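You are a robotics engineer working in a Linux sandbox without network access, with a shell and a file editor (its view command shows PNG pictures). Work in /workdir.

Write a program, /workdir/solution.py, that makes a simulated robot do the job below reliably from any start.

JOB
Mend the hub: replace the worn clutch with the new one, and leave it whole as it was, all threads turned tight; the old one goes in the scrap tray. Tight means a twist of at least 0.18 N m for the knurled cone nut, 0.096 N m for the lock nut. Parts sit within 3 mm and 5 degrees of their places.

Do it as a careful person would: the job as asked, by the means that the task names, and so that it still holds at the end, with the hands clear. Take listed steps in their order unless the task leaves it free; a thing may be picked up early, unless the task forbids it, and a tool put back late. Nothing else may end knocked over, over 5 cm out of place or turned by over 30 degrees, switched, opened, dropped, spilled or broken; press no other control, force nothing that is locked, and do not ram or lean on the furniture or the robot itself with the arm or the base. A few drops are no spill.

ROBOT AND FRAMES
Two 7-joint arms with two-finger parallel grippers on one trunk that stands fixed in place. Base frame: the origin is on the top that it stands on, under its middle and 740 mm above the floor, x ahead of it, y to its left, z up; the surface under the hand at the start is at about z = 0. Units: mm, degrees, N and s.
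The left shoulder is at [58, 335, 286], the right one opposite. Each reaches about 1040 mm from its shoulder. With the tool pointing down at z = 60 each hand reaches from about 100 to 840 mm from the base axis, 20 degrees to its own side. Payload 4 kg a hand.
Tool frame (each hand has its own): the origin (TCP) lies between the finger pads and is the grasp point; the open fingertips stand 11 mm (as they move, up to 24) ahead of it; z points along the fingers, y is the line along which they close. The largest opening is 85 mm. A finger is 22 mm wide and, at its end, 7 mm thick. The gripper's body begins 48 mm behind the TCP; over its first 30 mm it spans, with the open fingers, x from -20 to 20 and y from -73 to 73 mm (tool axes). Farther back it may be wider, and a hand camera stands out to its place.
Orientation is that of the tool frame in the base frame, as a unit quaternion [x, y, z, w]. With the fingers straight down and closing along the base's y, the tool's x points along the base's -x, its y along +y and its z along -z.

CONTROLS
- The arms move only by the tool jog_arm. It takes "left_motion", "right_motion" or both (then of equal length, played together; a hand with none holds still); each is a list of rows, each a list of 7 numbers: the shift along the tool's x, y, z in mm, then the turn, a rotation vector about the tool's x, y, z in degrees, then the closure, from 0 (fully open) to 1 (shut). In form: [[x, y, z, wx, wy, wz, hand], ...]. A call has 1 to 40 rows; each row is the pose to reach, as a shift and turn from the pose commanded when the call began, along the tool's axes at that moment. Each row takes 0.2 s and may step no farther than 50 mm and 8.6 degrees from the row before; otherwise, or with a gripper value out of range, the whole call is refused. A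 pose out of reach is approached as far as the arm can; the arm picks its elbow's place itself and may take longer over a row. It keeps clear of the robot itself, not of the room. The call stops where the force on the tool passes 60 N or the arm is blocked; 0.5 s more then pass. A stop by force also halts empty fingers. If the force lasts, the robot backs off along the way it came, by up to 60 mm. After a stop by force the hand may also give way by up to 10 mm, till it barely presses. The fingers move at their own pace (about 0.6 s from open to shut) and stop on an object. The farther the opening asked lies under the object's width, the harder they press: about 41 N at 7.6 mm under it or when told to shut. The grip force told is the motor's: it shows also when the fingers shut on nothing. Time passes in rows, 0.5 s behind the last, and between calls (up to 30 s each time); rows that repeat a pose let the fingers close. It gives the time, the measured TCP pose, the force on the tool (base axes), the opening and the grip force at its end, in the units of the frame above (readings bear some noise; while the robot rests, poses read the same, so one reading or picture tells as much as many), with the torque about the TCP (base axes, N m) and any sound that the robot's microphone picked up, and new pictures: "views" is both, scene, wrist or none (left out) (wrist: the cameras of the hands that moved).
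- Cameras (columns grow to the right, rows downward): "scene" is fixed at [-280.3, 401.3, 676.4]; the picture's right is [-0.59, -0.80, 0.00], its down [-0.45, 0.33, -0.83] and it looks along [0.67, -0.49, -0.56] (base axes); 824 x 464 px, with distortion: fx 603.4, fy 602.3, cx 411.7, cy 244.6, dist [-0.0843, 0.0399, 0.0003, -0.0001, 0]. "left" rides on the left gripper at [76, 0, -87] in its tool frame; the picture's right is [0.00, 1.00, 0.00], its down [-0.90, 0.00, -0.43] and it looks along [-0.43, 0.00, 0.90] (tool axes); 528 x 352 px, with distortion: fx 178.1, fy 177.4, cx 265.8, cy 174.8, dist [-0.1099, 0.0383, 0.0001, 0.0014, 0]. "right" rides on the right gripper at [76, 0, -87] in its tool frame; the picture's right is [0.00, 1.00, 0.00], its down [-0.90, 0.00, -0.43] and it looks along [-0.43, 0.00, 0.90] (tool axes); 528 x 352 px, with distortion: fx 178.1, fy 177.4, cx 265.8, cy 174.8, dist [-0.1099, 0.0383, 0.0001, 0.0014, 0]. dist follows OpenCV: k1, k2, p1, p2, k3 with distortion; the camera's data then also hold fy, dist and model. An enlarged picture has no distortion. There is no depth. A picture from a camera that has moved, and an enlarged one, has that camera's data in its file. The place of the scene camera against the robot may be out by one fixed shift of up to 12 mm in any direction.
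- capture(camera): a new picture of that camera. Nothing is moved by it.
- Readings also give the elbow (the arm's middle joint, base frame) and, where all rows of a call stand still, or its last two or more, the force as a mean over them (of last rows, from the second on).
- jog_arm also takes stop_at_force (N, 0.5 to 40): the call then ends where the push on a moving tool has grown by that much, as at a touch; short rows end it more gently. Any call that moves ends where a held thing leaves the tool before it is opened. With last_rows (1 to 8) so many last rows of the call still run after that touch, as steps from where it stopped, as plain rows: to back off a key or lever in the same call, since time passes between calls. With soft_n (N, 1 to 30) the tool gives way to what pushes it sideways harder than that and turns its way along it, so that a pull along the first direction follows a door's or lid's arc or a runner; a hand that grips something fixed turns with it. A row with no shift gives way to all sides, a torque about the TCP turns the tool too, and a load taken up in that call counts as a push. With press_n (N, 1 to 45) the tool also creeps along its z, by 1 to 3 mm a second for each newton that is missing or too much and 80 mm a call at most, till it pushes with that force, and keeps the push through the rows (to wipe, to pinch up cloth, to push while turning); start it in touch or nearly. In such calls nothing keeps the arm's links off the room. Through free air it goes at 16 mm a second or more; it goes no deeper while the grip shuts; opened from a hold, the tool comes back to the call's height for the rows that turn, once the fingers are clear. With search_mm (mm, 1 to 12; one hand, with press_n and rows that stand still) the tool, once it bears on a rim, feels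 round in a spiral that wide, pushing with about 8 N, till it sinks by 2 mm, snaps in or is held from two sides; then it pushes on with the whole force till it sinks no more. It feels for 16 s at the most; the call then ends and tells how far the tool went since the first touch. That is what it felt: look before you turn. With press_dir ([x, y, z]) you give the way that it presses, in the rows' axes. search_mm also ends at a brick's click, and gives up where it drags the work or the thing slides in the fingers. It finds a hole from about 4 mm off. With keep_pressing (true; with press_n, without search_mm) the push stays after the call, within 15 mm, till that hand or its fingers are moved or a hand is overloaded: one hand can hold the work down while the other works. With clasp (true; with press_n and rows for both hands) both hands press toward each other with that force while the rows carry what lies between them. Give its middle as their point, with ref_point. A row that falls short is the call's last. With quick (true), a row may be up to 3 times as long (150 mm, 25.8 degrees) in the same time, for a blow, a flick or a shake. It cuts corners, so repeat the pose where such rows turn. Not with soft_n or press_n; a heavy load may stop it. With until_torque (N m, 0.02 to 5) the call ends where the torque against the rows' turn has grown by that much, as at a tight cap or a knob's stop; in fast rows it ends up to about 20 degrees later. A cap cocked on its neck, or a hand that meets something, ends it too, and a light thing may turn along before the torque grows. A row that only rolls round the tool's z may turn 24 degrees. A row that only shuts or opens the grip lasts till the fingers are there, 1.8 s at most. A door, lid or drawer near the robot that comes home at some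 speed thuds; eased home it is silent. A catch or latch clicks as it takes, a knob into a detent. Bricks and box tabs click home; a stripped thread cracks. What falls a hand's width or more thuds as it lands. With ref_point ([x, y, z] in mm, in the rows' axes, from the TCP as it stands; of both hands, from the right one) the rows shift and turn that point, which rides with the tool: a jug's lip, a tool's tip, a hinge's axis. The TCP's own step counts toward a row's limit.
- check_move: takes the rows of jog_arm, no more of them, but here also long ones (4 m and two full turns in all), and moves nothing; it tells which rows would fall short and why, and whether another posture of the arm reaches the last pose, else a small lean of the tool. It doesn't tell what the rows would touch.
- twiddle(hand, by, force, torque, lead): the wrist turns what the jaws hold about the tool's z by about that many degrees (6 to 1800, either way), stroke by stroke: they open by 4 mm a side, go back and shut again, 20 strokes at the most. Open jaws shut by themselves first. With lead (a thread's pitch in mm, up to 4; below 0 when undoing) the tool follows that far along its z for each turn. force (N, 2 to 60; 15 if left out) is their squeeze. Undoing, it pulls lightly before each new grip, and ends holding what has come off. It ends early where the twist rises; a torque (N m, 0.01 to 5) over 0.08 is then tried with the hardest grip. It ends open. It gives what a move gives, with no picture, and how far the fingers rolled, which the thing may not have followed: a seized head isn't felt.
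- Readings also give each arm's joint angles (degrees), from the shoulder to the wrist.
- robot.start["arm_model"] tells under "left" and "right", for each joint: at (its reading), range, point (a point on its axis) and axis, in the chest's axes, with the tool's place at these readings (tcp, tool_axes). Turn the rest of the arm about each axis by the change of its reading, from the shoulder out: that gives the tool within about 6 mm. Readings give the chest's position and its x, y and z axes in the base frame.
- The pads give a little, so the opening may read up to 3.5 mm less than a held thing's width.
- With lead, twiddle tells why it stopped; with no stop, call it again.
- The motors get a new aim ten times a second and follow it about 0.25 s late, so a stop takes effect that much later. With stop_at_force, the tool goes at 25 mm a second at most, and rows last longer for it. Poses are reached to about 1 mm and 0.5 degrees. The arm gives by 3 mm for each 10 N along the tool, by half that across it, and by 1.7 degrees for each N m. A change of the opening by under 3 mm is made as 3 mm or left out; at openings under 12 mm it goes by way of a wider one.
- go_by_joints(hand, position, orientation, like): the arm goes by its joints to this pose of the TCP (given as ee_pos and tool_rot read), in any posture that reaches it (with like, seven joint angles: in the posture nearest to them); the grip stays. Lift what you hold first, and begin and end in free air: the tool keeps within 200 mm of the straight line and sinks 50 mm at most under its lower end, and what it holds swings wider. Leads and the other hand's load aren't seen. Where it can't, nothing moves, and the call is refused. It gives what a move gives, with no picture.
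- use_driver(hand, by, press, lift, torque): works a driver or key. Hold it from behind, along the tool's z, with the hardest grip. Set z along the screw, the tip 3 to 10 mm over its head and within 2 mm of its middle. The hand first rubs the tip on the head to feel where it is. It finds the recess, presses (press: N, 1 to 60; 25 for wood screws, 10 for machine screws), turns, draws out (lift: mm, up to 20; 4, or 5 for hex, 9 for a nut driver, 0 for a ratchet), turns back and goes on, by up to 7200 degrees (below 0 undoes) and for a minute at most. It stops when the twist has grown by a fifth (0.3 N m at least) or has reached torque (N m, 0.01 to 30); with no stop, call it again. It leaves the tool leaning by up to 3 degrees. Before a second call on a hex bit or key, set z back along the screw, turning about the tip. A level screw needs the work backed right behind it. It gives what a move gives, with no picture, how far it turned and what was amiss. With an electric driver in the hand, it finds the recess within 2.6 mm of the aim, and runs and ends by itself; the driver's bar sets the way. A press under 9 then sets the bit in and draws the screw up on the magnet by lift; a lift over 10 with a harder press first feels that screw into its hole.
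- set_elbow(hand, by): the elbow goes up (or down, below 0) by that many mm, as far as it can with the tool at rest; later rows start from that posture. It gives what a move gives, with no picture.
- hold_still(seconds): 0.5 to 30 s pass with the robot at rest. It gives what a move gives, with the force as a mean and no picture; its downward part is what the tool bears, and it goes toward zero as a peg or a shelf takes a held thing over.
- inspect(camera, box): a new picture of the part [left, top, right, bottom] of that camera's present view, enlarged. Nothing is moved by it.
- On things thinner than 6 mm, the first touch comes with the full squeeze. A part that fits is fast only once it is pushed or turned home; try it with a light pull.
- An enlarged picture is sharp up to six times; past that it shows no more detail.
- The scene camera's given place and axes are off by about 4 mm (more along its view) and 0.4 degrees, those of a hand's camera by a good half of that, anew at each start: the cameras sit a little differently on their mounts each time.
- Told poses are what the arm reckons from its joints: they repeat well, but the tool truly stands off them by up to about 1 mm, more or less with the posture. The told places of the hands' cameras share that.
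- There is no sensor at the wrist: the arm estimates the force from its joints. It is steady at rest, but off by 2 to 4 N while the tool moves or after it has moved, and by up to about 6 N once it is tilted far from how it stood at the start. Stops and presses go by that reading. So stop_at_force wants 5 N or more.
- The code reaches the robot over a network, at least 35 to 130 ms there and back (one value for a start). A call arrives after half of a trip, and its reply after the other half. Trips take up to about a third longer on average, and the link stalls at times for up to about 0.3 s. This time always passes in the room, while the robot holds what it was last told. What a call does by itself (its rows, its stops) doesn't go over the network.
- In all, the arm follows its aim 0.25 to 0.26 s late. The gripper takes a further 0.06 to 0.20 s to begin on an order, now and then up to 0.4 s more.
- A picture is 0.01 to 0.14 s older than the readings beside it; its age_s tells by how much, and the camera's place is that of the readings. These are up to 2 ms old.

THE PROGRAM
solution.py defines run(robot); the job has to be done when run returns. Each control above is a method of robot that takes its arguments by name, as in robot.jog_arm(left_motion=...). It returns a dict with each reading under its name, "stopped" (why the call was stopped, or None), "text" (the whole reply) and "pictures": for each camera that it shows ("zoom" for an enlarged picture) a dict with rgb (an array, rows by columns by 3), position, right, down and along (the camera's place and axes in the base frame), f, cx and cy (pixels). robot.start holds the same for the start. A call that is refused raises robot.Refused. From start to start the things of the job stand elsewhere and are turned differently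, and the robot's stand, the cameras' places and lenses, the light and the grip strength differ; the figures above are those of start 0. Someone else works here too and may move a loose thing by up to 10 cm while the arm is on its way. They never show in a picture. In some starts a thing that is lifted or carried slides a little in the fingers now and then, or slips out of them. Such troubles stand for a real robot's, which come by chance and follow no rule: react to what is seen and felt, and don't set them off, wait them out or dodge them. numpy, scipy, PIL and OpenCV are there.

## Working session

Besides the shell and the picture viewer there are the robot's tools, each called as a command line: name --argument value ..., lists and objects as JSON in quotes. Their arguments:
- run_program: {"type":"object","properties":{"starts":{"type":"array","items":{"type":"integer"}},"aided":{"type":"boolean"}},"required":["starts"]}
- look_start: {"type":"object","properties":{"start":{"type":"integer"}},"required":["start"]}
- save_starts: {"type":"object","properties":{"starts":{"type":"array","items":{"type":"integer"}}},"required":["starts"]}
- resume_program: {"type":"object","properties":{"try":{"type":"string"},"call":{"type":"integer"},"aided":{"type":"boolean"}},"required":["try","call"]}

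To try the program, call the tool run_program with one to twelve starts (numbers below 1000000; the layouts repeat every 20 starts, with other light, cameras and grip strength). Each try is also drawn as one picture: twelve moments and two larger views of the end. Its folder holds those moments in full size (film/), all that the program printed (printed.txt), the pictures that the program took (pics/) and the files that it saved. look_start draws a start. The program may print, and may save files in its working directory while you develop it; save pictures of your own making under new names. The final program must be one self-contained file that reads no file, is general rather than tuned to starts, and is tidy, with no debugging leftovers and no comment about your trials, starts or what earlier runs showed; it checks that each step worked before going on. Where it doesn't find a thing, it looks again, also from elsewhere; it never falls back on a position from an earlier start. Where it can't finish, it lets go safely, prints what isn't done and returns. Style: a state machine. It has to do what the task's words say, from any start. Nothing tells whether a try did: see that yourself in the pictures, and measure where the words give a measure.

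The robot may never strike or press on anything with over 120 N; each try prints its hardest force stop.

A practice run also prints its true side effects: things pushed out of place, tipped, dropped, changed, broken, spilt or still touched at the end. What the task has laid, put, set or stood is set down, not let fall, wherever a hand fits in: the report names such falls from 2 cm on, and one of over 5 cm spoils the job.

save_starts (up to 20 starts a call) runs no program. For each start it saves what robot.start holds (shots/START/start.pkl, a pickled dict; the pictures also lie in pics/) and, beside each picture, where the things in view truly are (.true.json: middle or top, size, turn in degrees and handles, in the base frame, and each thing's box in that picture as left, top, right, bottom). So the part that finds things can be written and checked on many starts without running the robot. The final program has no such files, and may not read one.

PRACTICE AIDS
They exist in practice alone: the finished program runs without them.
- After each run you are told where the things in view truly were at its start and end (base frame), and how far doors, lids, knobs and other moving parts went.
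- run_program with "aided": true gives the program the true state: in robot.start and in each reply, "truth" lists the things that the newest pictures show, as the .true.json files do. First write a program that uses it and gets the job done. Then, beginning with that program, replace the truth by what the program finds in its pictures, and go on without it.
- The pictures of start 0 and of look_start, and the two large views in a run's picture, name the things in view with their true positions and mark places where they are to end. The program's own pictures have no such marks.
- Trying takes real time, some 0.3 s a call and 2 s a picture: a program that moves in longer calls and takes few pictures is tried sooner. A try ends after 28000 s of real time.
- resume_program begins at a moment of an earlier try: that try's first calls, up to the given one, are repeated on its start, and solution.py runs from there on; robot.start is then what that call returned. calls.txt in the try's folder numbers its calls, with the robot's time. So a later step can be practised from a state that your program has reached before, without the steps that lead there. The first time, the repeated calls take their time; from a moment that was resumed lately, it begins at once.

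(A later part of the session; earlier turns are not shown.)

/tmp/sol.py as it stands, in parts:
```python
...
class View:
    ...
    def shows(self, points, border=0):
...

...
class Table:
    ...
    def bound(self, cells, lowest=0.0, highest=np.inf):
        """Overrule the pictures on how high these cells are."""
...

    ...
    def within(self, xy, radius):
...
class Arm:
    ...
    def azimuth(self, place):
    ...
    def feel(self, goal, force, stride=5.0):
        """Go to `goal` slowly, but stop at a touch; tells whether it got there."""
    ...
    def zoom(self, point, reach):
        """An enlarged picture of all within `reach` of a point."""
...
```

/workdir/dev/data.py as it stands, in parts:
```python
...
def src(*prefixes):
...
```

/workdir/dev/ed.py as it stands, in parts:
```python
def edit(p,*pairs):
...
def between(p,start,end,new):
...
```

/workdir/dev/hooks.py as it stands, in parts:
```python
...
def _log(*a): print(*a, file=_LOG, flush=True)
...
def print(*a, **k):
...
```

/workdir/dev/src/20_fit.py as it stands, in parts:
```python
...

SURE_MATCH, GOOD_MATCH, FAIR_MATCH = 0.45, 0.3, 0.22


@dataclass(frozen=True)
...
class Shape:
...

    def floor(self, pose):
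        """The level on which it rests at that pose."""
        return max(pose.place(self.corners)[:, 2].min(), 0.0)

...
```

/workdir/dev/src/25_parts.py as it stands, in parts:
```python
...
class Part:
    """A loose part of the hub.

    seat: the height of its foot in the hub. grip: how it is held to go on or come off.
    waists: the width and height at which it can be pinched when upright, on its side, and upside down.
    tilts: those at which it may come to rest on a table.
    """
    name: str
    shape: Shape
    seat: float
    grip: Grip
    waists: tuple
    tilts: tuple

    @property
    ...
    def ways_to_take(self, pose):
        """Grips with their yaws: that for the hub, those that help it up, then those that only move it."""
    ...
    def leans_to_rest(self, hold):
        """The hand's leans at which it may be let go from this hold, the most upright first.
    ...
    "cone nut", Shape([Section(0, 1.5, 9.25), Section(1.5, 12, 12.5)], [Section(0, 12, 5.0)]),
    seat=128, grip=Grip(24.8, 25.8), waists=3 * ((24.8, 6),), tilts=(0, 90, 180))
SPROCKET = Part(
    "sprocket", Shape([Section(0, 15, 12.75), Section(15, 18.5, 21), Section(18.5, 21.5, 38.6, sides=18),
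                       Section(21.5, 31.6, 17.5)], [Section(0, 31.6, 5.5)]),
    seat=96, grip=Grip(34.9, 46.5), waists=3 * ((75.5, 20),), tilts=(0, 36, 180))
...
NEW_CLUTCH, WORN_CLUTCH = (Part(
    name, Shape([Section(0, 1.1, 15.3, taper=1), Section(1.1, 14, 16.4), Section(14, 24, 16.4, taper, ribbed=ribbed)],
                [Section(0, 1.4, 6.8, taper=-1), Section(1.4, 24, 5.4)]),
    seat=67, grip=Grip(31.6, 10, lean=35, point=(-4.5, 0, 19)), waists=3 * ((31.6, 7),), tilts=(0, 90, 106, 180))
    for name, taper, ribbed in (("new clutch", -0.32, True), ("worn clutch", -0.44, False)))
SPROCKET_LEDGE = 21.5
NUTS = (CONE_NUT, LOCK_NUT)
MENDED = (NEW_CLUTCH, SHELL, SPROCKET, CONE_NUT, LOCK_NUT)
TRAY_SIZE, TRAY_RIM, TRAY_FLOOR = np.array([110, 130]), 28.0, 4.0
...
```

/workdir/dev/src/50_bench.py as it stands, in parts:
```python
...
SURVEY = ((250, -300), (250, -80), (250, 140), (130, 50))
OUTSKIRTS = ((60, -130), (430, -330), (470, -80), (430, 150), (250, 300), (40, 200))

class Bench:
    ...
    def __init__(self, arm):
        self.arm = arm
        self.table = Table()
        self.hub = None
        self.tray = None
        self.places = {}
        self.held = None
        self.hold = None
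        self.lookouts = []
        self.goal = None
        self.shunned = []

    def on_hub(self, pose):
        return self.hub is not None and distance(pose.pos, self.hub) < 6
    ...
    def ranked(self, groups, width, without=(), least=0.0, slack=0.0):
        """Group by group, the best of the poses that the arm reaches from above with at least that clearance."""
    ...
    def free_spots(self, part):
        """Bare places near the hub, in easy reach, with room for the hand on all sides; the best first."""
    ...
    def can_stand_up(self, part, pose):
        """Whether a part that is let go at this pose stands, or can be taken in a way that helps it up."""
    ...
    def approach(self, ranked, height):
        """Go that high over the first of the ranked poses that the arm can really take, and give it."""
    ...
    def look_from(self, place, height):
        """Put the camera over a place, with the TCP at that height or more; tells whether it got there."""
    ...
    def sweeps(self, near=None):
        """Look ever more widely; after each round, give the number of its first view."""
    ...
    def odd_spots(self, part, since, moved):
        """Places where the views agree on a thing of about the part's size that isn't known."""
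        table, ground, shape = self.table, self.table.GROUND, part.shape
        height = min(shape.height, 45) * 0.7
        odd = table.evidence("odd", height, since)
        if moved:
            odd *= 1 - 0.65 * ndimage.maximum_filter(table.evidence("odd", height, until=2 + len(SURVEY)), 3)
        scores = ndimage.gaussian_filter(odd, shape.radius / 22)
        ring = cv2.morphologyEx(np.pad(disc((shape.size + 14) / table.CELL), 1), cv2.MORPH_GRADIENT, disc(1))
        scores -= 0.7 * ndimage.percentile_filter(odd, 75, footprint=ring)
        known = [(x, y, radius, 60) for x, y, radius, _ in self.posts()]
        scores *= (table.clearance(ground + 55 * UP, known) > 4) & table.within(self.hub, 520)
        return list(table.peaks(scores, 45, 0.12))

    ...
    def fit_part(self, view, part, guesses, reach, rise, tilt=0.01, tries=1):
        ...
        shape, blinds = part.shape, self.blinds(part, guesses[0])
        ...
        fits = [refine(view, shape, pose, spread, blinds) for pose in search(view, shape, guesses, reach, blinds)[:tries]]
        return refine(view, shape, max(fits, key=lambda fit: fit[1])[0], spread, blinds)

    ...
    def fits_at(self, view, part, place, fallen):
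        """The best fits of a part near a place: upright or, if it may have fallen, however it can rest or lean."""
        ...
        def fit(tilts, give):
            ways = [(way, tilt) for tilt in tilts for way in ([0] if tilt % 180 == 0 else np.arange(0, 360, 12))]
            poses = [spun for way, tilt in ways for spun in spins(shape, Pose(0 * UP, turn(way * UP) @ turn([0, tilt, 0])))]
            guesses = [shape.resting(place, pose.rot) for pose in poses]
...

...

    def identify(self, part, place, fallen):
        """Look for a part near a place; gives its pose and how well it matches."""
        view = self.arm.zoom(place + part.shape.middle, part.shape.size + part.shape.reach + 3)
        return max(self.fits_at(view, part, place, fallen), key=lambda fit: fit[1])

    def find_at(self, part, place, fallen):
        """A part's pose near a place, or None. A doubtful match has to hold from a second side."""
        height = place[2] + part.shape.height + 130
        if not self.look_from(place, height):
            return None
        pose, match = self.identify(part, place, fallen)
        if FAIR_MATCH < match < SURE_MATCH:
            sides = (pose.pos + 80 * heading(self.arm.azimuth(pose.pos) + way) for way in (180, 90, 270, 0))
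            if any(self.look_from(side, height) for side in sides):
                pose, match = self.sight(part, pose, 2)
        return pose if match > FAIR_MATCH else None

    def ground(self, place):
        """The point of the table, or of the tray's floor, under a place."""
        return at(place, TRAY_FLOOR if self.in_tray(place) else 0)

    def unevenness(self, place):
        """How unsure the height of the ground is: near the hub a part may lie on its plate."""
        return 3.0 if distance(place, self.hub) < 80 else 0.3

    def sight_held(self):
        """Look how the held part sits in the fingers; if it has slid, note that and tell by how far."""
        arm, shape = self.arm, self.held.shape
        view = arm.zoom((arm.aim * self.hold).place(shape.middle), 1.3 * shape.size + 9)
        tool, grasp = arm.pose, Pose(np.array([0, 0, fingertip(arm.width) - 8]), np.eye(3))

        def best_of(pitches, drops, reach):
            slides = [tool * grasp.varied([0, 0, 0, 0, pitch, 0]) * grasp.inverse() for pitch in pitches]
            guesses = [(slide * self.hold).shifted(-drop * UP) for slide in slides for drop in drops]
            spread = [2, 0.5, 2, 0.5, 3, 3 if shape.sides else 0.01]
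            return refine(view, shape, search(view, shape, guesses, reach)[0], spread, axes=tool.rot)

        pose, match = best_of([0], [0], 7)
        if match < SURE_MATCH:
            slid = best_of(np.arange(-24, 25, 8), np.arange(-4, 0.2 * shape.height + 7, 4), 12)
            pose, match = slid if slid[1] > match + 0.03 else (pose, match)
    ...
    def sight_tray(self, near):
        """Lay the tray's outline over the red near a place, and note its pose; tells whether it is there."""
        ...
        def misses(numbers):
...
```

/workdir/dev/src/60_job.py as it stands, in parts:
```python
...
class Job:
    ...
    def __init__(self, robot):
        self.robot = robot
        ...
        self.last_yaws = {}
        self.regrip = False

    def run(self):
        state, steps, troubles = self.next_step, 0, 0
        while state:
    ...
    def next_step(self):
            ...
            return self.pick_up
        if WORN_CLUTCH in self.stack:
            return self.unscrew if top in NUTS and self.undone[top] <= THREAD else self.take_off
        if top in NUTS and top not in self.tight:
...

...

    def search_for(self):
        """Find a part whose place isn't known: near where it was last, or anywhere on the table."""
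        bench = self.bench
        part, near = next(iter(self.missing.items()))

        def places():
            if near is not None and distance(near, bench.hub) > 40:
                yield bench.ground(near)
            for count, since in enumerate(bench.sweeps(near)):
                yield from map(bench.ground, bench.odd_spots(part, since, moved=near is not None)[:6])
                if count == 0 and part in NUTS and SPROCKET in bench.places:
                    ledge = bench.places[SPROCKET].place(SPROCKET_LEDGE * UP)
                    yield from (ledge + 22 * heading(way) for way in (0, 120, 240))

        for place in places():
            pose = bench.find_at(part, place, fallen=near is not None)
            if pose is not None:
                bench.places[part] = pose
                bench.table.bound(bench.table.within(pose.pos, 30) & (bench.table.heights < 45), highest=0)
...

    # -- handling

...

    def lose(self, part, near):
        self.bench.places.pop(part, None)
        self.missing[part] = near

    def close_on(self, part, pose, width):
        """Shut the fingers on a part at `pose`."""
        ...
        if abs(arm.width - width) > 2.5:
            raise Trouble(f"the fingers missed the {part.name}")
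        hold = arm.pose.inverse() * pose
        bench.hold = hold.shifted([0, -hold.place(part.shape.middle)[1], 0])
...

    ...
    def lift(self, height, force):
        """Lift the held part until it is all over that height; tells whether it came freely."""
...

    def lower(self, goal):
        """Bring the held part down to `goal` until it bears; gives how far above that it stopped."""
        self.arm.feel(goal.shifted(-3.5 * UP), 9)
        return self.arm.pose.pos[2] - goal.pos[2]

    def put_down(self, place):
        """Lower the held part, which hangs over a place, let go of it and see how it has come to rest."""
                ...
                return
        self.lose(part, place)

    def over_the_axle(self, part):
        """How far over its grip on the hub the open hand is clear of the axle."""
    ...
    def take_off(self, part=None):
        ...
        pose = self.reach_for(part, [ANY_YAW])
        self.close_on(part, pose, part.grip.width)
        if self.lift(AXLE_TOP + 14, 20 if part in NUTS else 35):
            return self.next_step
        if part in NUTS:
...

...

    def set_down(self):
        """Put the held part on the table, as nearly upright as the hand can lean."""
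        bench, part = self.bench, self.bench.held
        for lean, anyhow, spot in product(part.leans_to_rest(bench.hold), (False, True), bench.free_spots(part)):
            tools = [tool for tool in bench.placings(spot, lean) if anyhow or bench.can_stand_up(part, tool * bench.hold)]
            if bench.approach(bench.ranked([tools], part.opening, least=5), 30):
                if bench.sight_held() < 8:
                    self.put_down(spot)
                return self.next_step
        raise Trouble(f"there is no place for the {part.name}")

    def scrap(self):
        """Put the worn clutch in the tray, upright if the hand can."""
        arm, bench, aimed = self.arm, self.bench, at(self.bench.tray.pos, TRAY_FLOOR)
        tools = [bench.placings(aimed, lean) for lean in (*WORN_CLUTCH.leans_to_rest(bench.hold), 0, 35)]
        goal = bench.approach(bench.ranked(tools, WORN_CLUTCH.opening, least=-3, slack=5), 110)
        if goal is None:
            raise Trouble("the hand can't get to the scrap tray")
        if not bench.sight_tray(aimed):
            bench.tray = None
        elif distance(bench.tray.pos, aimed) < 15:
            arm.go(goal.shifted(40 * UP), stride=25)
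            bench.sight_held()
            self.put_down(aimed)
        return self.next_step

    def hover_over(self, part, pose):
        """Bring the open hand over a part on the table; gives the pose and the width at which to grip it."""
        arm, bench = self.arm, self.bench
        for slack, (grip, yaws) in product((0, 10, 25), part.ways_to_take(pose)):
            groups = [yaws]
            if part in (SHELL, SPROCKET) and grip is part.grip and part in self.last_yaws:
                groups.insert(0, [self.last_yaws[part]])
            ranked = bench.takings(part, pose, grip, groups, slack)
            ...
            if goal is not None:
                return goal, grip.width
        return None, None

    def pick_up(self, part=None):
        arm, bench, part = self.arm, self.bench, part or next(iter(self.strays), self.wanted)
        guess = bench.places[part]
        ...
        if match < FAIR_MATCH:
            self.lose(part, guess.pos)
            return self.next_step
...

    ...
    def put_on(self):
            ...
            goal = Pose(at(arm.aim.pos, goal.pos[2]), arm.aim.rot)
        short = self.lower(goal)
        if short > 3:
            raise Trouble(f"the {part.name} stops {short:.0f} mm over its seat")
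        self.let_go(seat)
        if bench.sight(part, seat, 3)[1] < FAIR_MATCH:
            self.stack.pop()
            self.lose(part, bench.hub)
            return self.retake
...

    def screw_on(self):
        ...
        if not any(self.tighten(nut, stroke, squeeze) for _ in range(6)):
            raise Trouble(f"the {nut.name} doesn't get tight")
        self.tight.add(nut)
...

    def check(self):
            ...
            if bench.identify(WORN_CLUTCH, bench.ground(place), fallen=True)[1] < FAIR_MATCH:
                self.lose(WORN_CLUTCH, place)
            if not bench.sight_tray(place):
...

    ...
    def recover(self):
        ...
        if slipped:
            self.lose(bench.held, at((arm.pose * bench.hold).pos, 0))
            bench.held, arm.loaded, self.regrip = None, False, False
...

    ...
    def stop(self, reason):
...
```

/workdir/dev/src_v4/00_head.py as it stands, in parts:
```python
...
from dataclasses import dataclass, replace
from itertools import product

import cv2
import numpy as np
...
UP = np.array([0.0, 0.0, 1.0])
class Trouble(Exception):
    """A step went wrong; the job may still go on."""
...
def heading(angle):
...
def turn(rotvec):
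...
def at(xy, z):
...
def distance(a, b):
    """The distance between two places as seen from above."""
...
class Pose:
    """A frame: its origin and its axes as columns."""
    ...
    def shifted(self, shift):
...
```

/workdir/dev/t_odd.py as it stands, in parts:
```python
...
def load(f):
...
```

```bash
cd /workdir && cat dev/hooks.py; cat dev/sum2.sh; cat dev/t_ident.py; cat dev/data.py; cat dev/ed.py
```

```text
# ======== DEV HOOKS (not in the final program)
import pickle as _pk, traceback as _tb, random as _rd
np.set_printoptions(precision=1, suppress=True, linewidth=200)
_LOG = open('log.txt', 'a'); _REC = []; _G = {'n': 0, 'truth': {}, 't': 0, 'drops': {}}
_NAMES = {'lock nut': 'lock nut', 'cone nut': 'knurled cone nut', 'sprocket': 'sprocket driver', 'shell': 'hub shell', 'new clutch': 'clutch', 'worn clutch': 'worn clutch'}
_CFG = dict(drop=0.0, per_part=2, parts=tuple(_NAMES))
#CFG
def _log(*a): print(*a, file=_LOG, flush=True)
def _truths(r):
    T = {}
    for cam in ('scene', 'right'): r.capture(camera=cam); T.update(_G['truth'])
    return T
class _Robot:
    def __init__(s, r): s.r = r; s.start = r.start; s.Refused = r.Refused
    def __getattr__(s, name):
        f = getattr(s.r, name)
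        def call(**kw):
            _G['n'] += 1
            job = _G.get('job'); rows = kw.get('right_motion')
            if name == 'jog_arm' and rows and job.bench.held and job.bench.held.name in _CFG['parts'] and job.bench.held.grip.matches(job.bench.hold):
                part = job.bench.held; step = job.arm.aim.rot @ rows[-1][:3]
                if np.hypot(*step[:2]) > 60 and _G['drops'].get(part, 0) < _CFG['per_part'] and _rd.random() < _CFG['drop']:
                    _G['drops'][part] = _G['drops'].get(part, 0) + 1
                    k = _rd.randrange(len(rows)); rows = [list(r) for r in (rows + rows[-1:] * 3)[:k + 3]]
                    for r in rows[k:]: r[6] = max(0, 1 - (job.arm.width + 22) / 85)
                    kw['right_motion'] = rows; _log('  INJECT drop', part.name, k)
            try: r = f(**kw)
            except s.Refused as e: _log(f"  #{_G['n']} REFUSED {name}", str(e)[:200]); _G['n'] -= 1; raise
            _G['t'] = r.get('t', _G['t'])
            if name in ('inspect', 'capture'):
                _G['truth'] = {t['name']: t for t in r.get('truth', []) if 'centre' in t}
                for p in r['pictures'].values(): p['call'] = _G['n']
            elif name == 'check_move':
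                if 'every row' not in r['text']: _log(f"  #{_G['n']} check", r['text'][27:130])
            elif name != 'hold_still':
                h = 'left' if 'left_motion' in kw or kw.get('hand') == 'left' else 'right'
                ex = [l for l in r['text'].split('\n') if not l.startswith(('left', 'right', 'chest', 't:'))]
                R = Rotation.from_quat(r[h + '_tool_rot']).as_matrix(); q = r[h + '_joint angles']
                _log(f"  #{_G['n']} {name[:3]}{len(kw.get(h + '_motion', []))} t={r['t']:.0f} p={np.array(r[h + '_ee_pos'])} yaw={yaw_of(R):.0f} ln={np.degrees(np.arctan2(R[2, 0], -R[2, 2])):.1f} F={np.array(r[h + '_force']).round().astype(int)} w={r[h + '_width']} g={r[h + '_grip_force']:.0f} q3567={[round(q[i]) for i in (2, 4, 5, 6)]} ez={r[h + '_elbow'][2]:.0f}", ' | '.join(ex).replace('(right hand)', '').replace('the force on the tool changed by as much as was asked; the commanded pose now lies on the row', 'TOUCH ').replace("'s line, as far along as the tool got", '')[:400])
            return r
        return call
_vi = View.__init__
def _view_init(s, picture, mount=None): _vi(s, picture, mount); s.call = picture.get('call')
View.__init__ = _view_init
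_refine = refine
def refine(view, shape, guess, spread, blinds=(), axes=np.eye(3)):
    pose, match = _refine(view, shape, guess, spread, blinds, axes)
    part = next((p for p in (*MENDED, WORN_CLUTCH) if p.shape is shape), None)
    if part:
        t = _G['truth'].get(_NAMES[part.name]); b = _G['job'].bench; mid = pose.place(shape.middle)
        kind = 'held' if b.held is part else 'hub' if b.on_hub(pose) else 'table'
        ex = ''
        if kind == 'held':
            h = b.arm.pose.inverse(); m0 = b.hold.place(shape.middle); ex = f"seen-hold={h.place(mid) - m0} pitch={rotvec_of((h * pose).rot @ b.hold.rot.T)[1]:.1f}"
            if t: ex += f" true-hold={h.place(t['centre']) - m0}"
        _log(f"   #{view.call} SEE {part.name} {kind} m={match:.2f} {mid} tilt={pose.tilt:.0f} az={pose.spin if pose.on_end else bearing(pose.axis):.0f}", f"err={mid - t['centre']} ttilt={t.get('tilt')} tyaw={t.get('yaw')}" if t else '', ex)
        _REC.append(dict(call=view.call, part=part.name, kind=kind, pos=pose.pos, rot=pose.rot, match=match, truth=t, truths=dict(_G['truth']), cam=(view.pose.pos, view.pose.rot), covered=np.packbits(view.covered), tool=(b.arm.pose.pos, b.arm.pose.rot), width=b.arm.width, hub=b.hub, hold=(b.hold.pos, b.hold.rot) if b.held else None, state=_G.get('state')))
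    return pose, match
_st = Bench.sight_tray
def _sight_tray(s, near):
    ok = _st(s, near); t = _G['truth'].get('scrap tray')
    _log(f"   TRAY {ok} {s.tray and s.tray.pos}", f"err={s.tray.pos[:2] - t['centre'][:2]}" if t and ok else ''); return ok
Bench.sight_tray = _sight_tray
_cal = Bench.calibrate
def _calibrate(s, sights):
    r = _cal(s, sights); _log('   CAL', r, s.hub, r and (s.arm.mount.pos, rotvec_of(s.arm.mount.rot) * 10)); return r
Bench.calibrate = _calibrate
_odd = Bench.odd_spots
def _odd_spots(s, part, since, moved):
    r = _odd(s, part, since, moved); _log('   ODD', part.name, since, [p[:2].astype(int).tolist() for p in r[:8]])
    _pk.dump(dict(views=[(v.call, v.pose.pos, v.pose.rot, np.packbits(v.covered), getattr(v, 'ref', None)) for v, _ in s.table.views], since=since, moved=moved, part=part.name, hub=s.hub, bounds=(s.table.lowest, s.table.highest), tray=(s.tray.pos, s.tray.rot), places={p.name: (q.pos, q.rot) for p, q in s.places.items()}, truth=_G.get('lost')), open(f"odd{_G['n']}.pkl", 'wb'))
    return r
Bench.odd_spots = _odd_spots
_add = Table.add
def _table_add(s, view, before=None):
    view.ref = next((k for k, (v, _) in enumerate(s.views) if v is before), None); _add(s, view, before)
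Table.add = _table_add
_app = Bench.approach
def _approach(s, ranked, height):
    r = _app(s, ranked, height)
    if ranked: _log(f"   APPROACH n={len(ranked)} got={next((k for k, p in enumerate(ranked) if p is r), None)}")
    return r
Bench.approach = _approach
def _wrap(name):
    f = getattr(Job, name)
    def g(s, *a, **k):
        _G['state'] = name
        _log(f"STATE {name} #{_G['n']} t={_G['t']:.0f} stack={len(s.stack)} held={s.bench.held.name if s.bench.held else None}")
        if name == 'search_for' and 'truth' in s.robot.start and s.stack and len(s.missing) and next(iter(s.missing.values())) is not None or name == 'search_for' and 'truth' in s.robot.start and not s.stack:
            part = next(iter(s.missing)); s.robot.hold_still(seconds=1.0); t = _G['lost'] = _truths(s.robot).get(_NAMES[part.name])
            _log('  LOST', part.name, 'near', s.missing[part], 'truth', t and (t['centre'], t['tilt'], t['yaw']))
        try: return f(s, *a, **k)
        except (Trouble, s.robot.Refused) as e:
            _log('TROUBLE', name, e)
            if 'truth' in s.robot.start and 'left the fingers' not in str(e):
                T = _truths(s.robot)
                _log('  TRUTH', '; '.join(f"{k} {np.array(T[v]['centre'])} {T[v].get('tilt')}" for k, v in _NAMES.items() if v in T))
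            raise
        finally: _pk.dump(_REC, open('rec.pkl', 'wb'))
    g.__name__ = name; setattr(Job, name, g)
for _n in 'survey find_hub measure_hub find_tray unscrew take_off set_down scrap pick_up put_on screw_on recover search_for check give_up'.split():
    _wrap(_n)
if _CFG['drop']: MOST_STEPS, MOST_TROUBLES = 300, 30
def run(robot):
    _rd.seed(int(np.asarray(robot.start['pictures']['scene']['rgb']).sum()))
    job = _G['job'] = Job(_Robot(robot))
    try: job.run()
    except Exception as e:
        _log(_tb.format_exc()); print('EXC', _G.get('state'), repr(e)[:200])
_print = print
def print(*a, **k):
    if k or str(a[0]).startswith(('The hub', 'Not done', 'EXC', "Can't")): _print(*a, **k)
#!/bin/bash
# one line per loss: truth, what the search gave, and what followed
for r in "$@"; do dev/sum.sh $r | python3 -c "
import sys,re
L=sys.stdin.read().split('\n'); print(L[0]); last=None;n=0
for l in L[1:]:
    l=re.sub(r'near \[.*?\] truth ','',l); l=re.sub(r'\.0\b','',l); l=re.sub(r'#\d+ (?=\w+#)',' ',l)
    l=re.sub(r'^survey.*?(?=\w+#\d+ [\[!])','',l); l=l.replace('LOST ','').replace('isn\'t on the hub','not@hub')
    key=re.sub(r'[\d.-]+','',l)
    if key==last: n+=1; continue
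    if n: print('   (x%d more)'%n); n=0
    last=key; print(l[:${W:-330}])
"; done
# offline identify on all recorded search pictures
import sys, time; sys.path.insert(0,'/workdir/dev')
from data import *
from multiprocessing import Pool
S=src(); parts={p.name:p for p in (*S.MENDED,S.WORN_CLUTCH)}
def cases(runs):
    out=[]
    for run in runs:
        try: R=recs(S,run)
        except Exception as e: print(run,e); continue
        seen=set()
        for r in R:
            if r['state'] in('search_for',) and r['call'] not in seen and r['file'] and 'zoom' in r['file']:
                seen.add(r['call']); out.append(r)
    return out
def one(r):
    try: v=view_of(S,r)
    except Exception: return None
    part=parts[r['part']]; sh=part.shape; v=shrink(v,r['pos'])
    o,d=v.pose.pos,v.pose.rot@np.r_[(v.size/2-v.centre)/v.focal,1]
    place=S.at(o+d*(sh.height/2-o[2])/d[2],0)
    b=S.Bench.__new__(S.Bench); b.hub=r['hub']; b.places={}; b.tray=S.upright((9e3,0))
    t=r['truth']
    if t and 'scrap tray' in r['truths'] and S.distance(r['truths']['scrap tray']['centre'],place)<55: place[2]=4
    t0=time.time(); fits=b.fits_at(v,part,place,True) ; dt=time.time()-t0
    pose,m=max(fits,key=lambda f:f[1])
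    inview=t is not None and S.distance(t['centre'],place)<max(25,.8*sh.size)+3
    return dict(r=r,pose=(pose.pos,pose.rot),m=m,inview=inview,err=np.linalg.norm(pose.place(sh.middle)-t['centre']) if t else None,tt=t and t['tilt'],tilt=pose.tilt,dt=dt,all=[(round(p.tilt),round(q,2)) for p,q in fits])
if __name__=='__main__':
    runs=[os.path.basename(d) for a in sys.argv[1:] for d in sorted(glob.glob('/workdir/runs/'+a))]
    C=cases(runs); 
    keep=[]; last=None
    for r in C:
        key=(r['run'],r['part'],r['truth'] and tuple(np.round(np.array(r['truth']['centre'])/8)),r['truth'] and r['truth']['tilt'])
        if sum(k==key for k,_ in keep)<3 or r['truth'] is None: keep.append((key,r))
    res=[x for x in Pool(2).map(one,[r for _,r in keep],chunksize=1) if x]
    pickle.dump(res,open('/tmp/ident.pkl','wb'))
    for x in sorted(res,key=lambda x:(x['r']['part'],x['tt'] or 0)):
        if x['inview']: print(x['r']['run'][1:3]+'_'+x['r']['run'][9:],x['r']['call'],x['r']['part'],f"m={x['m']:.2f} t={x['tilt']:.0f}/{x['tt']} e={x['err']:.0f}",'' if x['err']<5 and abs(x['tilt']-x['tt'])<10 else 'BAD',' '.join(f"{a}:{b}" for a,b in x['all']))
    neg=sorted([x for x in res if not x['inview']],key=lambda x:-x['m'])
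    print('NEG',len(neg),[(x['r']['run'][1:3]+'_'+x['r']['run'][9:],x['r']['call'],x['r']['part'][:4],round(x['m'],2),round(x['tilt'])) for x in neg[:12]])
    print('time',np.mean([x['dt'] for x in res]))
import glob, json, pickle, os, numpy as np, cv2
np.set_printoptions(precision=2, suppress=True, linewidth=170)
def src(*prefixes):
    g = {'__name__': 'sol'}
    import sys, types
    m = types.ModuleType('sol'); sys.modules['sol'] = m
    code = ''.join(open(f).read() for f in sorted(glob.glob('/workdir/dev/src/*.py')))
    open('/tmp/sol.py', 'w').write(code)
    exec(compile(code, '/tmp/sol.py', 'exec'), m.__dict__)
    return m
def pic(f):
    c = {k: (np.array(v) if isinstance(v, list) else v) for k, v in json.load(open(f.replace('.png', '.json'))).items()}
    c['rgb'] = cv2.imread(f)[:, :, ::-1].copy(); return c
def truth0(start):
    d = {}
    for f in glob.glob(f'/workdir/shots/{start % 20}/pics/*.true.json'):
        for t in json.load(open(f))['things']:
            d[t['name']] = np.array(t.get('centre', t.get('top'))); d[t['name'] + ' yaw'] = t['yaw']
    return d
def mont(ims, cols, out='/workdir/pics/a.png', w=None):
    if w: ims = [cv2.resize(i, (w, int(i.shape[0]*w/i.shape[1])), interpolation=cv2.INTER_AREA) for i in ims]
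    h = max(i.shape[0] for i in ims); w = max(i.shape[1] for i in ims)
    o = np.zeros((h*((len(ims)+cols-1)//cols), w*cols, 3), 'u1')
    for k, i in enumerate(ims): o[k//cols*h:k//cols*h+i.shape[0], k%cols*w:k%cols*w+i.shape[1]] = i
    cv2.imwrite(out, o[:, :, ::-1])
def draw(S, view, shape, pose, im=None, k=2, col=(0,255,0), blinds=()):
    if im is None: im = cv2.resize(view.rgb, None, fx=k, fy=k, interpolation=cv2.INTER_CUBIC)
    s = S.Sighting(view, shape, pose, blinds)
    if len(s.points):
        _,_,m = s.match(pose, 2)
        for u,q in zip(s.pixels(pose), m): cv2.circle(im, tuple(int(round(v*16)) for v in (u+0.5)*k-0.5), 20, col if q>0.5 else (255,0,255), -1, cv2.LINE_AA, 4)
    return im
def picmap(run):
    calls=[int(l.split()[0].strip(':.')) for l in open(f'/workdir/runs/{run}/calls.txt') if 'inspect' in l or 'capture' in l]
    pics=sorted((f for f in glob.glob(f'/workdir/runs/{run}/pics/*.png') if not os.path.basename(f).startswith('000')), key=lambda f:int(os.path.basename(f).split('_')[0]))
    assert len(calls)==len(pics),(len(calls),len(pics))
    return dict(zip(calls,pics))
def recs(S,run):
    M=picmap(run); R=pickle.load(open(f'/workdir/runs/{run}/rec.pkl','rb'))
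    for r in R: r['file']=M.get(r['call']); r['pose']=S.Pose(r['pos'],r['rot']); r['run']=run
    return R
def view_of(S,r):
    v=S.View(pic(r['file'])); v.pose=S.Pose(*r['cam']); v.covered=np.unpackbits(r['covered'])[:v.covered.size].reshape(v.covered.shape); return v

def shrink(v,pt,most=4.4):
    k=most/v.scale(pt)
    if k<1:
        size=np.round(v.size*k).astype(int); kk=size/v.size
        v.rgb=cv2.resize(v.rgb,tuple(map(int,size)),interpolation=cv2.INTER_AREA); v.covered=cv2.resize(v.covered,tuple(map(int,size)),interpolation=cv2.INTER_NEAREST)
        v.focal=v.focal*kk; v.centre=(v.centre+.5)*kk-.5; v.size=size; v.tensors={}
    return v
def edit(p,*pairs):
    p='/workdir/dev/src/'+p if '/' not in p else p
    s=open(p).read()
    for a,b in pairs:
        assert s.count(a)==1,(p,a,s.count(a))
        s=s.replace(a,b)
    open(p,'w').write(s)
def between(p,start,end,new):
    p='/workdir/dev/src/'+p if '/' not in p else p
    s=open(p).read(); assert s.count(start)==1,(start,s.count(start)); i=s.index(start); j=s.index(end,i+len(start))
    open(p,'w').write(s[:i]+new+s[j:])
```

```bash
cd /workdir && cp -r dev/src dev/src_v5 && cat > /tmp/p6.py <<'EOF'
import sys; sys.path.insert(0,'/workdir/dev')
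from ed import *
edit('20_fit.py',
("""    def floor(self, pose):""", """    def flipped(self, pose):
        \"\"\"The pose in the same place with its ends swapped.\"\"\"
        return pose * Pose(self.height * UP, turn([180, 0, 0]))

    def floor(self, pose):"""))
edit('25_parts.py',
("waists=3 * ((24.8, 6),), tilts=(0, 90, 180))", "waists=3 * ((24.8, 6),), tilts=(0, 90))"),
("SPROCKET_LEDGE = 21.5\n", "SPROCKET_LEDGE, BRAKE_ARM_TOP = 21.5, 31.0\n"),
("    tilts: those at which it may come to rest on a table.\n", "    tilts: those at which it may come to rest on a table, as far as they look different.\n"))
edit('50_bench.py',
("OUTSKIRTS = ((60, -130), (430, -330),", "OUTSKIRTS = ((60, -130), (250, -500), (430, -330),"),
("table.within(self.hub, 520)", "table.within(self.hub, 700)"),
("""                    return pose
        return None

    def placings""", """                    return pose
        self.shunned += ranked
        return None

    def placings"""),
("""            ways = [(way, tilt) for tilt in tilts for way in ([0] if tilt % 180 == 0 else np.arange(0, 360, 12))]
""", """            step = 12 if give > 1 or shape.size < 30 else 5
            ways = [(way, tilt) for tilt in tilts for way in ([0] if tilt % 180 == 0 else range(0, 360, step))]
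"""))
between('50_bench.py', "    def identify(self", "    def ground(self", '''    def identify(self, part, place, fallen):
        """Look for a part near a place; gives its pose and how well it matches, less if it is partly out of view."""
        shape = part.shape
        view = self.arm.zoom(place + shape.middle, shape.size + shape.reach + 3)
        fits = self.fits_at(view, part, place, fallen)
        if fallen and place[2] == 0 and distance(place, self.hub) < 100:
            fits += self.fits_at(view, part, at(place, BRAKE_ARM_TOP), fallen)
        return max(((pose, match * view.shows(pose.place(shape.corners)).mean()) for pose, match in fits), key=BY_MATCH)

    def examine(self, part, place, fallen):
        """Identify a part from right above a place. A doubtful match has to come up anew from a second side."""
        height, middle = place[2] + part.shape.height + 130, part.shape.middle
        if not self.look_from(place, height):
            return None, 0.0
        pose, match = self.identify(part, place, fallen)
        place = at(pose.place(middle), place[2])
        sides = (place + 70 * heading(self.arm.azimuth(place) + way) for way in (180, 90, 270, 0))
        if 0.8 * FAIR_MATCH < match < SURE_MATCH and any(self.look_from(side, height) for side in sides):
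            other, again = self.identify(part, place, fallen)
            agreed = np.linalg.norm(other.place(middle) - pose.place(middle)) < 12
            pose = pose if agreed and match > again else other
            match = (match + again) / 2 if agreed else again - 0.1
        return pose, match - 0.1 * sum(distance(pose.pos, miss) < 15 for miss in self.misses)

    def hunches(self, part, near):
        """Round by round, the places where a part may be."""
        if near is not None and distance(near, self.hub) > 40:
            yield [self.ground(near)]
        for count, since in enumerate(self.sweeps(near)):
            places = [self.ground(spot) for spot in self.odd_spots(part, since, moved=near is not None)[:6]]
            if count == 0 and part in NUTS and SPROCKET in self.places:
                ledge = self.places[SPROCKET].place(SPROCKET_LEDGE * UP)
                places += [ledge + 22 * heading(way) for way in (0, 120, 240)]
            yield places

    def find(self, part, near):
        """A part's pose, or None. The longer the search has gone on, the poorer a match will do."""
        best, enough = (None, 0.0), 0.38
        for count, places in enumerate(self.hunches(part, near), 1):
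            for place in places:
                best = max(best, self.examine(part, place, fallen=near is not None), key=BY_MATCH)
                if best[1] > enough:
                    break
            if best[1] > enough - 0.04 * count:
                break
        return best[0] if best[1] > FAIR_MATCH else None

''')
edit('50_bench.py',
("        self.shunned = []\n", "        self.shunned = []\n        self.misses = []\n"),
("max(fits, key=lambda fit: fit[1])[0]", "max(fits, key=BY_MATCH)[0]"))
edit('20_fit.py', ("SURE_MATCH, GOOD_MATCH, FAIR_MATCH = 0.45, 0.3, 0.22\n", "SURE_MATCH, GOOD_MATCH, FAIR_MATCH = 0.45, 0.3, 0.22\nBY_MATCH = itemgetter(1)\n"))
edit('00_head.py', ("from itertools import product\n", "from itertools import product\nfrom operator import itemgetter\n"))

between('60_job.py', "    def search_for(self):", "    # -- handling", '''    def search_for(self):
        """Find a part whose place isn't known: near where it was last, or anywhere on the table."""
        bench, table = self.bench, self.bench.table
        part, last = next(iter(self.missing.items()))
        pose = bench.find(part, last and last.place(part.shape.middle))
        if pose is None:
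            return self.stop(f"the {part.name} isn't in sight")
        # A nut's ends look alike, so it is taken to point the way that it did last.
        if part in NUTS and pose.axis @ last.axis < -0.15:
            pose = part.shape.flipped(pose)
        corners = pose.place(part.shape.corners)
        blob = table.within(corners.mean(axis=0), part.shape.size + 12) & (table.heights < corners[:, 2].max() + 45)
        table.bound(blob, highest=0)
        bench.places[part] = pose
        del self.missing[part]
        return self.next_step

''')
edit('60_job.py',
("""    def lose(self, part, near):
        self.bench.places.pop(part, None)
        self.missing[part] = near
""", """    def lose(self, part, last):
        self.bench.places.pop(part, None)
        self.missing[part] = last
"""),
("""            raise Trouble(f"the fingers missed the {part.name}")
        hold = arm.pose""", """            if not bench.on_hub(pose):
                bench.misses.append(pose.pos)
                self.lose(part, pose)
            raise Trouble(f"the fingers missed the {part.name}")
        hold = arm.pose"""),
("""    def lower(self, goal):
        \"\"\"Bring the held part down to `goal` until it bears; gives how far above that it stopped.\"\"\"
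        self.arm.feel(goal.shifted(-3.5 * UP), 9)
""", """    def lower(self, goal, beyond=3.5, stride=5.0):
        \"\"\"Bring the held part down to `goal` until it bears; gives how far above that it stopped.\"\"\"
        self.arm.feel(goal.shifted(-beyond * UP), 9, stride)
"""),
("""                return
        self.lose(part, place)
""", """                return
        self.lose(part, pose)
"""),
("self.lose(part, guess.pos)", "self.lose(part, guess)"),
("""        short = self.lower(goal)
        if short > 3:
            raise Trouble(f"the {part.name} stops {short:.0f} mm over its seat")
""", """        short = self.lower(goal, beyond=8, stride=1.5) if part in NUTS else self.lower(goal)
        if short > 3:
            raise Trouble(f"the {part.name} stops {short:.0f} mm over its seat")
        if short < -3.5 and part in NUTS:
            bench.hold = part.shape.flipped(bench.hold)
            raise Trouble(f"the {part.name} slides past its thread, so it is upside down")
"""),
("self.lose(part, bench.hub)", "self.lose(part, seat)"),
("self.lose(WORN_CLUTCH, place)", "self.lose(WORN_CLUTCH, bench.places[WORN_CLUTCH])"),
("self.lose(bench.held, at((arm.pose * bench.hold).pos, 0))", "self.lose(bench.held, arm.pose * bench.hold)"),
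("product((0, 10, 25), part.ways_to_take(pose))", "product((0, 10, 25, 45), part.ways_to_take(pose))"),
("""        if WORN_CLUTCH in self.stack:
""", """        if WORN_CLUTCH in self.stack or self.misfit:
"""),
("""        self.regrip = False

    def run""", """        self.regrip = False
        self.misfit = False

    def run"""),
("""        self.close_on(part, pose, part.grip.width)
        if self.lift(""", """        self.close_on(part, pose, part.grip.width)
        self.misfit = False
        if self.lift("""),
("""            raise Trouble(f"the {nut.name} doesn't get tight")""", """            self.misfit = True
            raise Trouble(f"the {nut.name} doesn't get tight")"""),
)
between('60_job.py', "    def set_down(self):", "    def hover_over(self", '''    def set_down(self):
        """Put the held part on the table, as nearly upright as the hand can lean.

        If it has to lie, it is best taken up again with its top toward the shoulder.
        """
        bench, part = self.bench, self.bench.held
        for lean, anyhow, spot in product(part.leans_to_rest(bench.hold), (False, True), bench.free_spots(part)):
            groups, outward = [[], [], []], heading(self.arm.azimuth(spot))
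            for tool in bench.placings(spot, lean):
                pose = tool * bench.hold
                if anyhow or bench.can_stand_up(part, pose):
                    groups[np.searchsorted([-0.5, 0.2], pose.axis @ outward) if 30 < pose.tilt < 150 else 0].append(tool)
            if bench.approach(bench.ranked([group for group in groups if group], part.opening, least=5), 30):
                if bench.sight_held() < 8:
                    self.put_down(spot)
                return self.next_step
        raise Trouble(f"there is no place for the {part.name}")

    def scrap(self):
        """Put the worn clutch in the tray, upright if the hand can."""
        bench = self.bench
        if bench.look_from(bench.tray.pos, 230) and not bench.sight_tray(bench.tray.pos):
            bench.tray = None
            return self.next_step
        floor = at(bench.tray.pos, TRAY_FLOOR)
        tools = [bench.placings(floor, lean) for lean in (*WORN_CLUTCH.leans_to_rest(bench.hold), 0, 35)]
        if not bench.approach(bench.ranked(tools, WORN_CLUTCH.opening, least=-3, slack=5), 45):
            raise Trouble("the hand can't get to the scrap tray")
        bench.sight_held()
        self.put_down(floor)
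        return self.next_step

''')
EOF
python3 /tmp/p6.py && dev/build.sh && grep -n "find_at" dev/*.py dev/src/*.py
```

```text
1722 solution.py
```

```bash
cd /workdir && cat > /tmp/p6b.py <<'EOF'
import sys; sys.path.insert(0,'/workdir/dev')
from ed import *
edit('50_bench.py', ("        self.shunned += ranked\n", ""))
edit('60_job.py', ("""                return goal, grip.width
        return None, None
""", """                return goal, grip.width
            bench.shunned += ranked
        bench.shunned.clear()
        return None, None
"""))
edit('/workdir/dev/t_ident.py', ("    pose,m=max(fits,key=lambda f:f[1])\n", "    fits=[(p,q*v.shows(p.place(sh.corners)).mean()) for p,q in fits]; pose,m=max(fits,key=lambda f:f[1])\n"))
edit('/workdir/dev/hooks.py', ("_log('  LOST', part.name, 'near', s.missing[part], 'truth'", "_log('  LOST', part.name, 'near', s.missing[part].pos, 'truth'"))
EOF
python3 /tmp/p6b.py && dev/build.sh && (time python3 dev/t_ident.py '023*') > /tmp/ident.txt 2>&1; grep -c . /tmp/ident.txt; grep -E "shell|BAD|NEG|time|real" /tmp/ident.txt | cut -c1-420
```

```text
1723 solution.py
Still running in the background as job /tmp/bash_jobs.1000/480313e8e456 (pid 6294).
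```

```bash
cat /tmp/bash_jobs.1000/480313e8e456/stdout
```

```text
1723 solution.py
55
23_46 171 cone nut m=0.77 t=0/180 e=1 BAD 0:0.77 90:0.17
23_48 118 lock nut m=0.31 t=90/0 e=33 BAD 0:0.13 90:0.31 161:0.21
23_48 122 lock nut m=0.24 t=90/0 e=53 BAD 0:0.22 90:0.24 161:0.22
23_43 128 lock nut m=0.87 t=0/180 e=2 BAD 0:0.87 90:0.09
23_40 432 shell m=0.45 t=90/90 e=2  0:0.09 90:0.45 180:0.13
23_43 240 shell m=0.60 t=90/90 e=1  0:0.09 90:0.6 180:0.07
23_43 500 shell m=0.57 t=90/90 e=2  0:0.06 90:0.57 180:0.03
23_43 590 shell m=0.59 t=90/90 e=1  0:0.13 90:0.59 180:0.06
23_43 619 shell m=0.50 t=90/90 e=1  0:0.13 90:0.5 180:0.14
23_47 206 shell m=0.54 t=90/90 e=1  0:0.07 90:0.54 180:0.07
23_47 285 shell m=0.51 t=90/90 e=2  0:0.08 90:0.51 180:0.08
23_47 292 shell m=0.58 t=90/90 e=2  0:0.08 90:0.58 180:0.1
23_47 369 shell m=0.57 t=90/90 e=1  0:0.09 90:0.57 180:0.07
23_47 398 shell m=0.54 t=90/90 e=1  0:0.15 90:0.54 180:0.07
23_47 431 shell m=0.56 t=90/90 e=2  0:0.08 90:0.56 180:0.09
23_47 460 shell m=0.53 t=90/90 e=2  0:0.07 90:0.53 180:0.09
23_47 493 shell m=0.53 t=90/90 e=2  0:0.08 90:0.53 180:0.06
23_47 526 shell m=0.54 t=90/90 e=2  0:0.08 90:0.54 180:0.08
23_47 563 shell m=0.54 t=90/90 e=2  0:0.14 90:0.54 180:0.07
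23_47 567 shell m=0.47 t=90/90 e=2  0:0.13 90:0.47 180:0.11
23_47 600 shell m=0.53 t=90/90 e=2  0:0.14 90:0.53 180:0.07
23_47 1408 shell m=0.62 t=90/90 e=2  0:0.11 90:0.62 180:0.09
23_47 1469 shell m=0.62 t=90/90 e=2  0:0.09 90:0.62 180:0.08
23_40 205 shell m=0.45 t=90/92 e=1  0:0.11 90:0.45 180:0.13
NEG 32 [('23_45', 211, 'shel', np.float64(0.47), 90), ('23_44', 673, 'cone', np.float64(0.44), 90), ('23_40', 230, 'worn', np.float64(0.35), 0), ('23_40', 234, 'worn', np.float64(0.29), 23), ('23_43', 496, 'shel', np.float64(0.27), 90), ('23_44', 318, 'worn', np.float64(0.25), 90), ('23_44', 312, 'worn', np.float64(0.22), 106), ('23_40', 522, 'shel', np.float64(0.18), 180), ('23_43', 375, 'new ', np.float64(0.18), 90
time 22.418403622580737
real	15m36.589s
```

```bash
cd /workdir && python3 - <<'EOF'
import pickle,numpy as np
res=pickle.load(open('/tmp/ident.pkl','rb')) if False else None
import sys; sys.path.insert(0,'dev')
from data import *
S=src()
res=pickle.load(open('/tmp/ident.pkl','rb'))
for x in sorted([x for x in res if not x['inview']],key=lambda x:-x['m'])[:8]:
    r=x['r']; print(r['run'],r['call'],r['part'],round(x['m'],2),round(x['tilt']),'err',x['err'],x['tt'],'pos',x['pose'][0],'hub',r['hub'][:2], 'dt',round(x['dt']))
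print([ (x['r']['part'][:5],round(x['m'],2),x['tt'],round(x['dt'])) for x in res if x['inview'] and x['r']['part']!='shell'])
print([round(x['dt']) for x in res if x['r']['part']=='shell'])
EOF
uptime
```

```text
023_start45 211 shell 0.47 90 err 2.688990682685997 90 pos [396.97   8.86  30.42] hub [209.77  49.2 ] dt 17
023_start44 673 cone nut 0.44 90 err 72.96162502890881 0 pos [145.42  74.86  12.71] hub [110.34 100.56] dt 15
023_start40 230 worn clutch 0.35 0 err 73.48494188621784 0 pos [288.05 -30.59  -0.02] hub [209.37  99.33] dt 19
023_start40 234 worn clutch 0.29 23 err 74.4579963862642 0 pos [289.17 -28.84   4.06] hub [209.37  99.33] dt 14
023_start43 496 shell 0.27 90 err 11.452750294409979 90 pos [385.63 -10.46  30.47] hub [209.98  99.3 ] dt 64
023_start44 318 worn clutch 0.25 90 err 79.16590535641681 90 pos [ 205.41 -305.99   20.38] hub [110.34 100.56] dt 11
023_start44 312 worn clutch 0.22 106 err 75.51560440987531 90 pos [ 211.2  -304.71   23.61] hub [110.34 100.56] dt 25
023_start40 522 shell 0.18 180 err 304.50484289454624 0 pos [ 257.6  -233.52   73.63] hub [209.37  99.33] dt 61
[('new c', np.float64(0.49), 0, 4), ('worn ', np.float64(0.85), 0, 4), ('new c', np.float64(0.57), 0, 4), ('new c', np.float64(0.56), 0, 4), ('worn ', np.float64(0.65), 180, 2), ('new c', np.float64(0.57), 0, 3), ('lock ', np.float64(0.87), 180, 4), ('worn ', np.float64(0.72), 90, 3), ('new c', np.float64(0.51), 0, 4), ('cone ', np.float64(0.59), 90, 2), ('worn ', np.float64(0.83), 0, 4), ('worn ', np.float64(0.66), 90, 2), ('worn ', np.float64(0.63), 90, 5), ('sproc', np.float64(0.72), 180, 37), ('sproc', np.float64(0.68), 0, 36), ('cone ', np.float64(0.6), 90, 1), ('new c', np.float64(0.52), 0, 4), ('worn ', np.float64(0.68), 90, 3), ('new c', np.float64(0.52), 0, 4), ('cone ',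 np.float64(0.77), 180, 2), ('worn ', np.float64(0.56), 0, 3), ('new c', np.float64(0.5), 106, 4), ('new c', np.float64(0.41), 90, 23), ('new c', np.float64(0.39), 90, 19), ('new c', np.float64(0.46), 90, 4), ('new c', np.float64(0.63), 90, 4), ('new c', np.float64(0.54), 0, 3), ('new c', np.float64(0.5), 0, 3), ('lock ', np.float64(0.31), 0, 31), ('lock ', np.float64(0.24), 0, 33)]
[61, 61, 19, 17, 61, 61, 68, 68, 17, 64, 21, 64, 17, 17, 64, 17, 63, 18, 18, 21, 67, 17, 17, 17, 17, 17, 18, 18, 22, 17, 17, 18]
 02:43:27 up  9:08,  0 users,  load average: 3.30, 4.38, 3.22
```

```bash
cd /workdir && cat dev/t_over.py | head -30; python3 dev/t_over.py 44:673 40:230 44:318 48:118 48:122 43:496 2>&1 | tail -5
```

```text
import sys; sys.path.insert(0,'/workdir/dev')
from data import *
S=src(); parts={p.name:p for p in (*S.MENDED,S.WORN_CLUTCH)}
res=pickle.load(open('/tmp/ident.pkl','rb')); ims=[]
for a in sys.argv[1:]:
    run,c=a.split(':'); x=next(x for x in res if x['r']['run'].endswith(run) and x['r']['call']==int(c))
    v=view_of(S,x['r']); sh=parts[x['r']['part']].shape; pose=S.Pose(*x['pose']); mid=pose.place(sh.middle)
    p=v.pixels(mid); k=400/(2.3*sh.size*v.scale(mid))
    im=cv2.warpAffine(v.rgb,np.array([[k,0,200-k*p[0]],[0,k,200-k*p[1]]]),(400,400),flags=cv2.INTER_CUBIC)
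    s=S.Sighting(v,sh,pose); _,_,m=s.match(pose,2)
    for u,q in zip((s.pixels(pose)-p)*k+200,m): cv2.circle(im,tuple(int(t*16) for t in u),24,(0,255,0) if q>.5 else (255,0,255),-1,cv2.LINE_AA,4)
    cv2.putText(im,f"{a} {x['m']:.2f}",(4,16),0,.55,(255,255,0),2); ims.append(im)
mont(ims,4)
```

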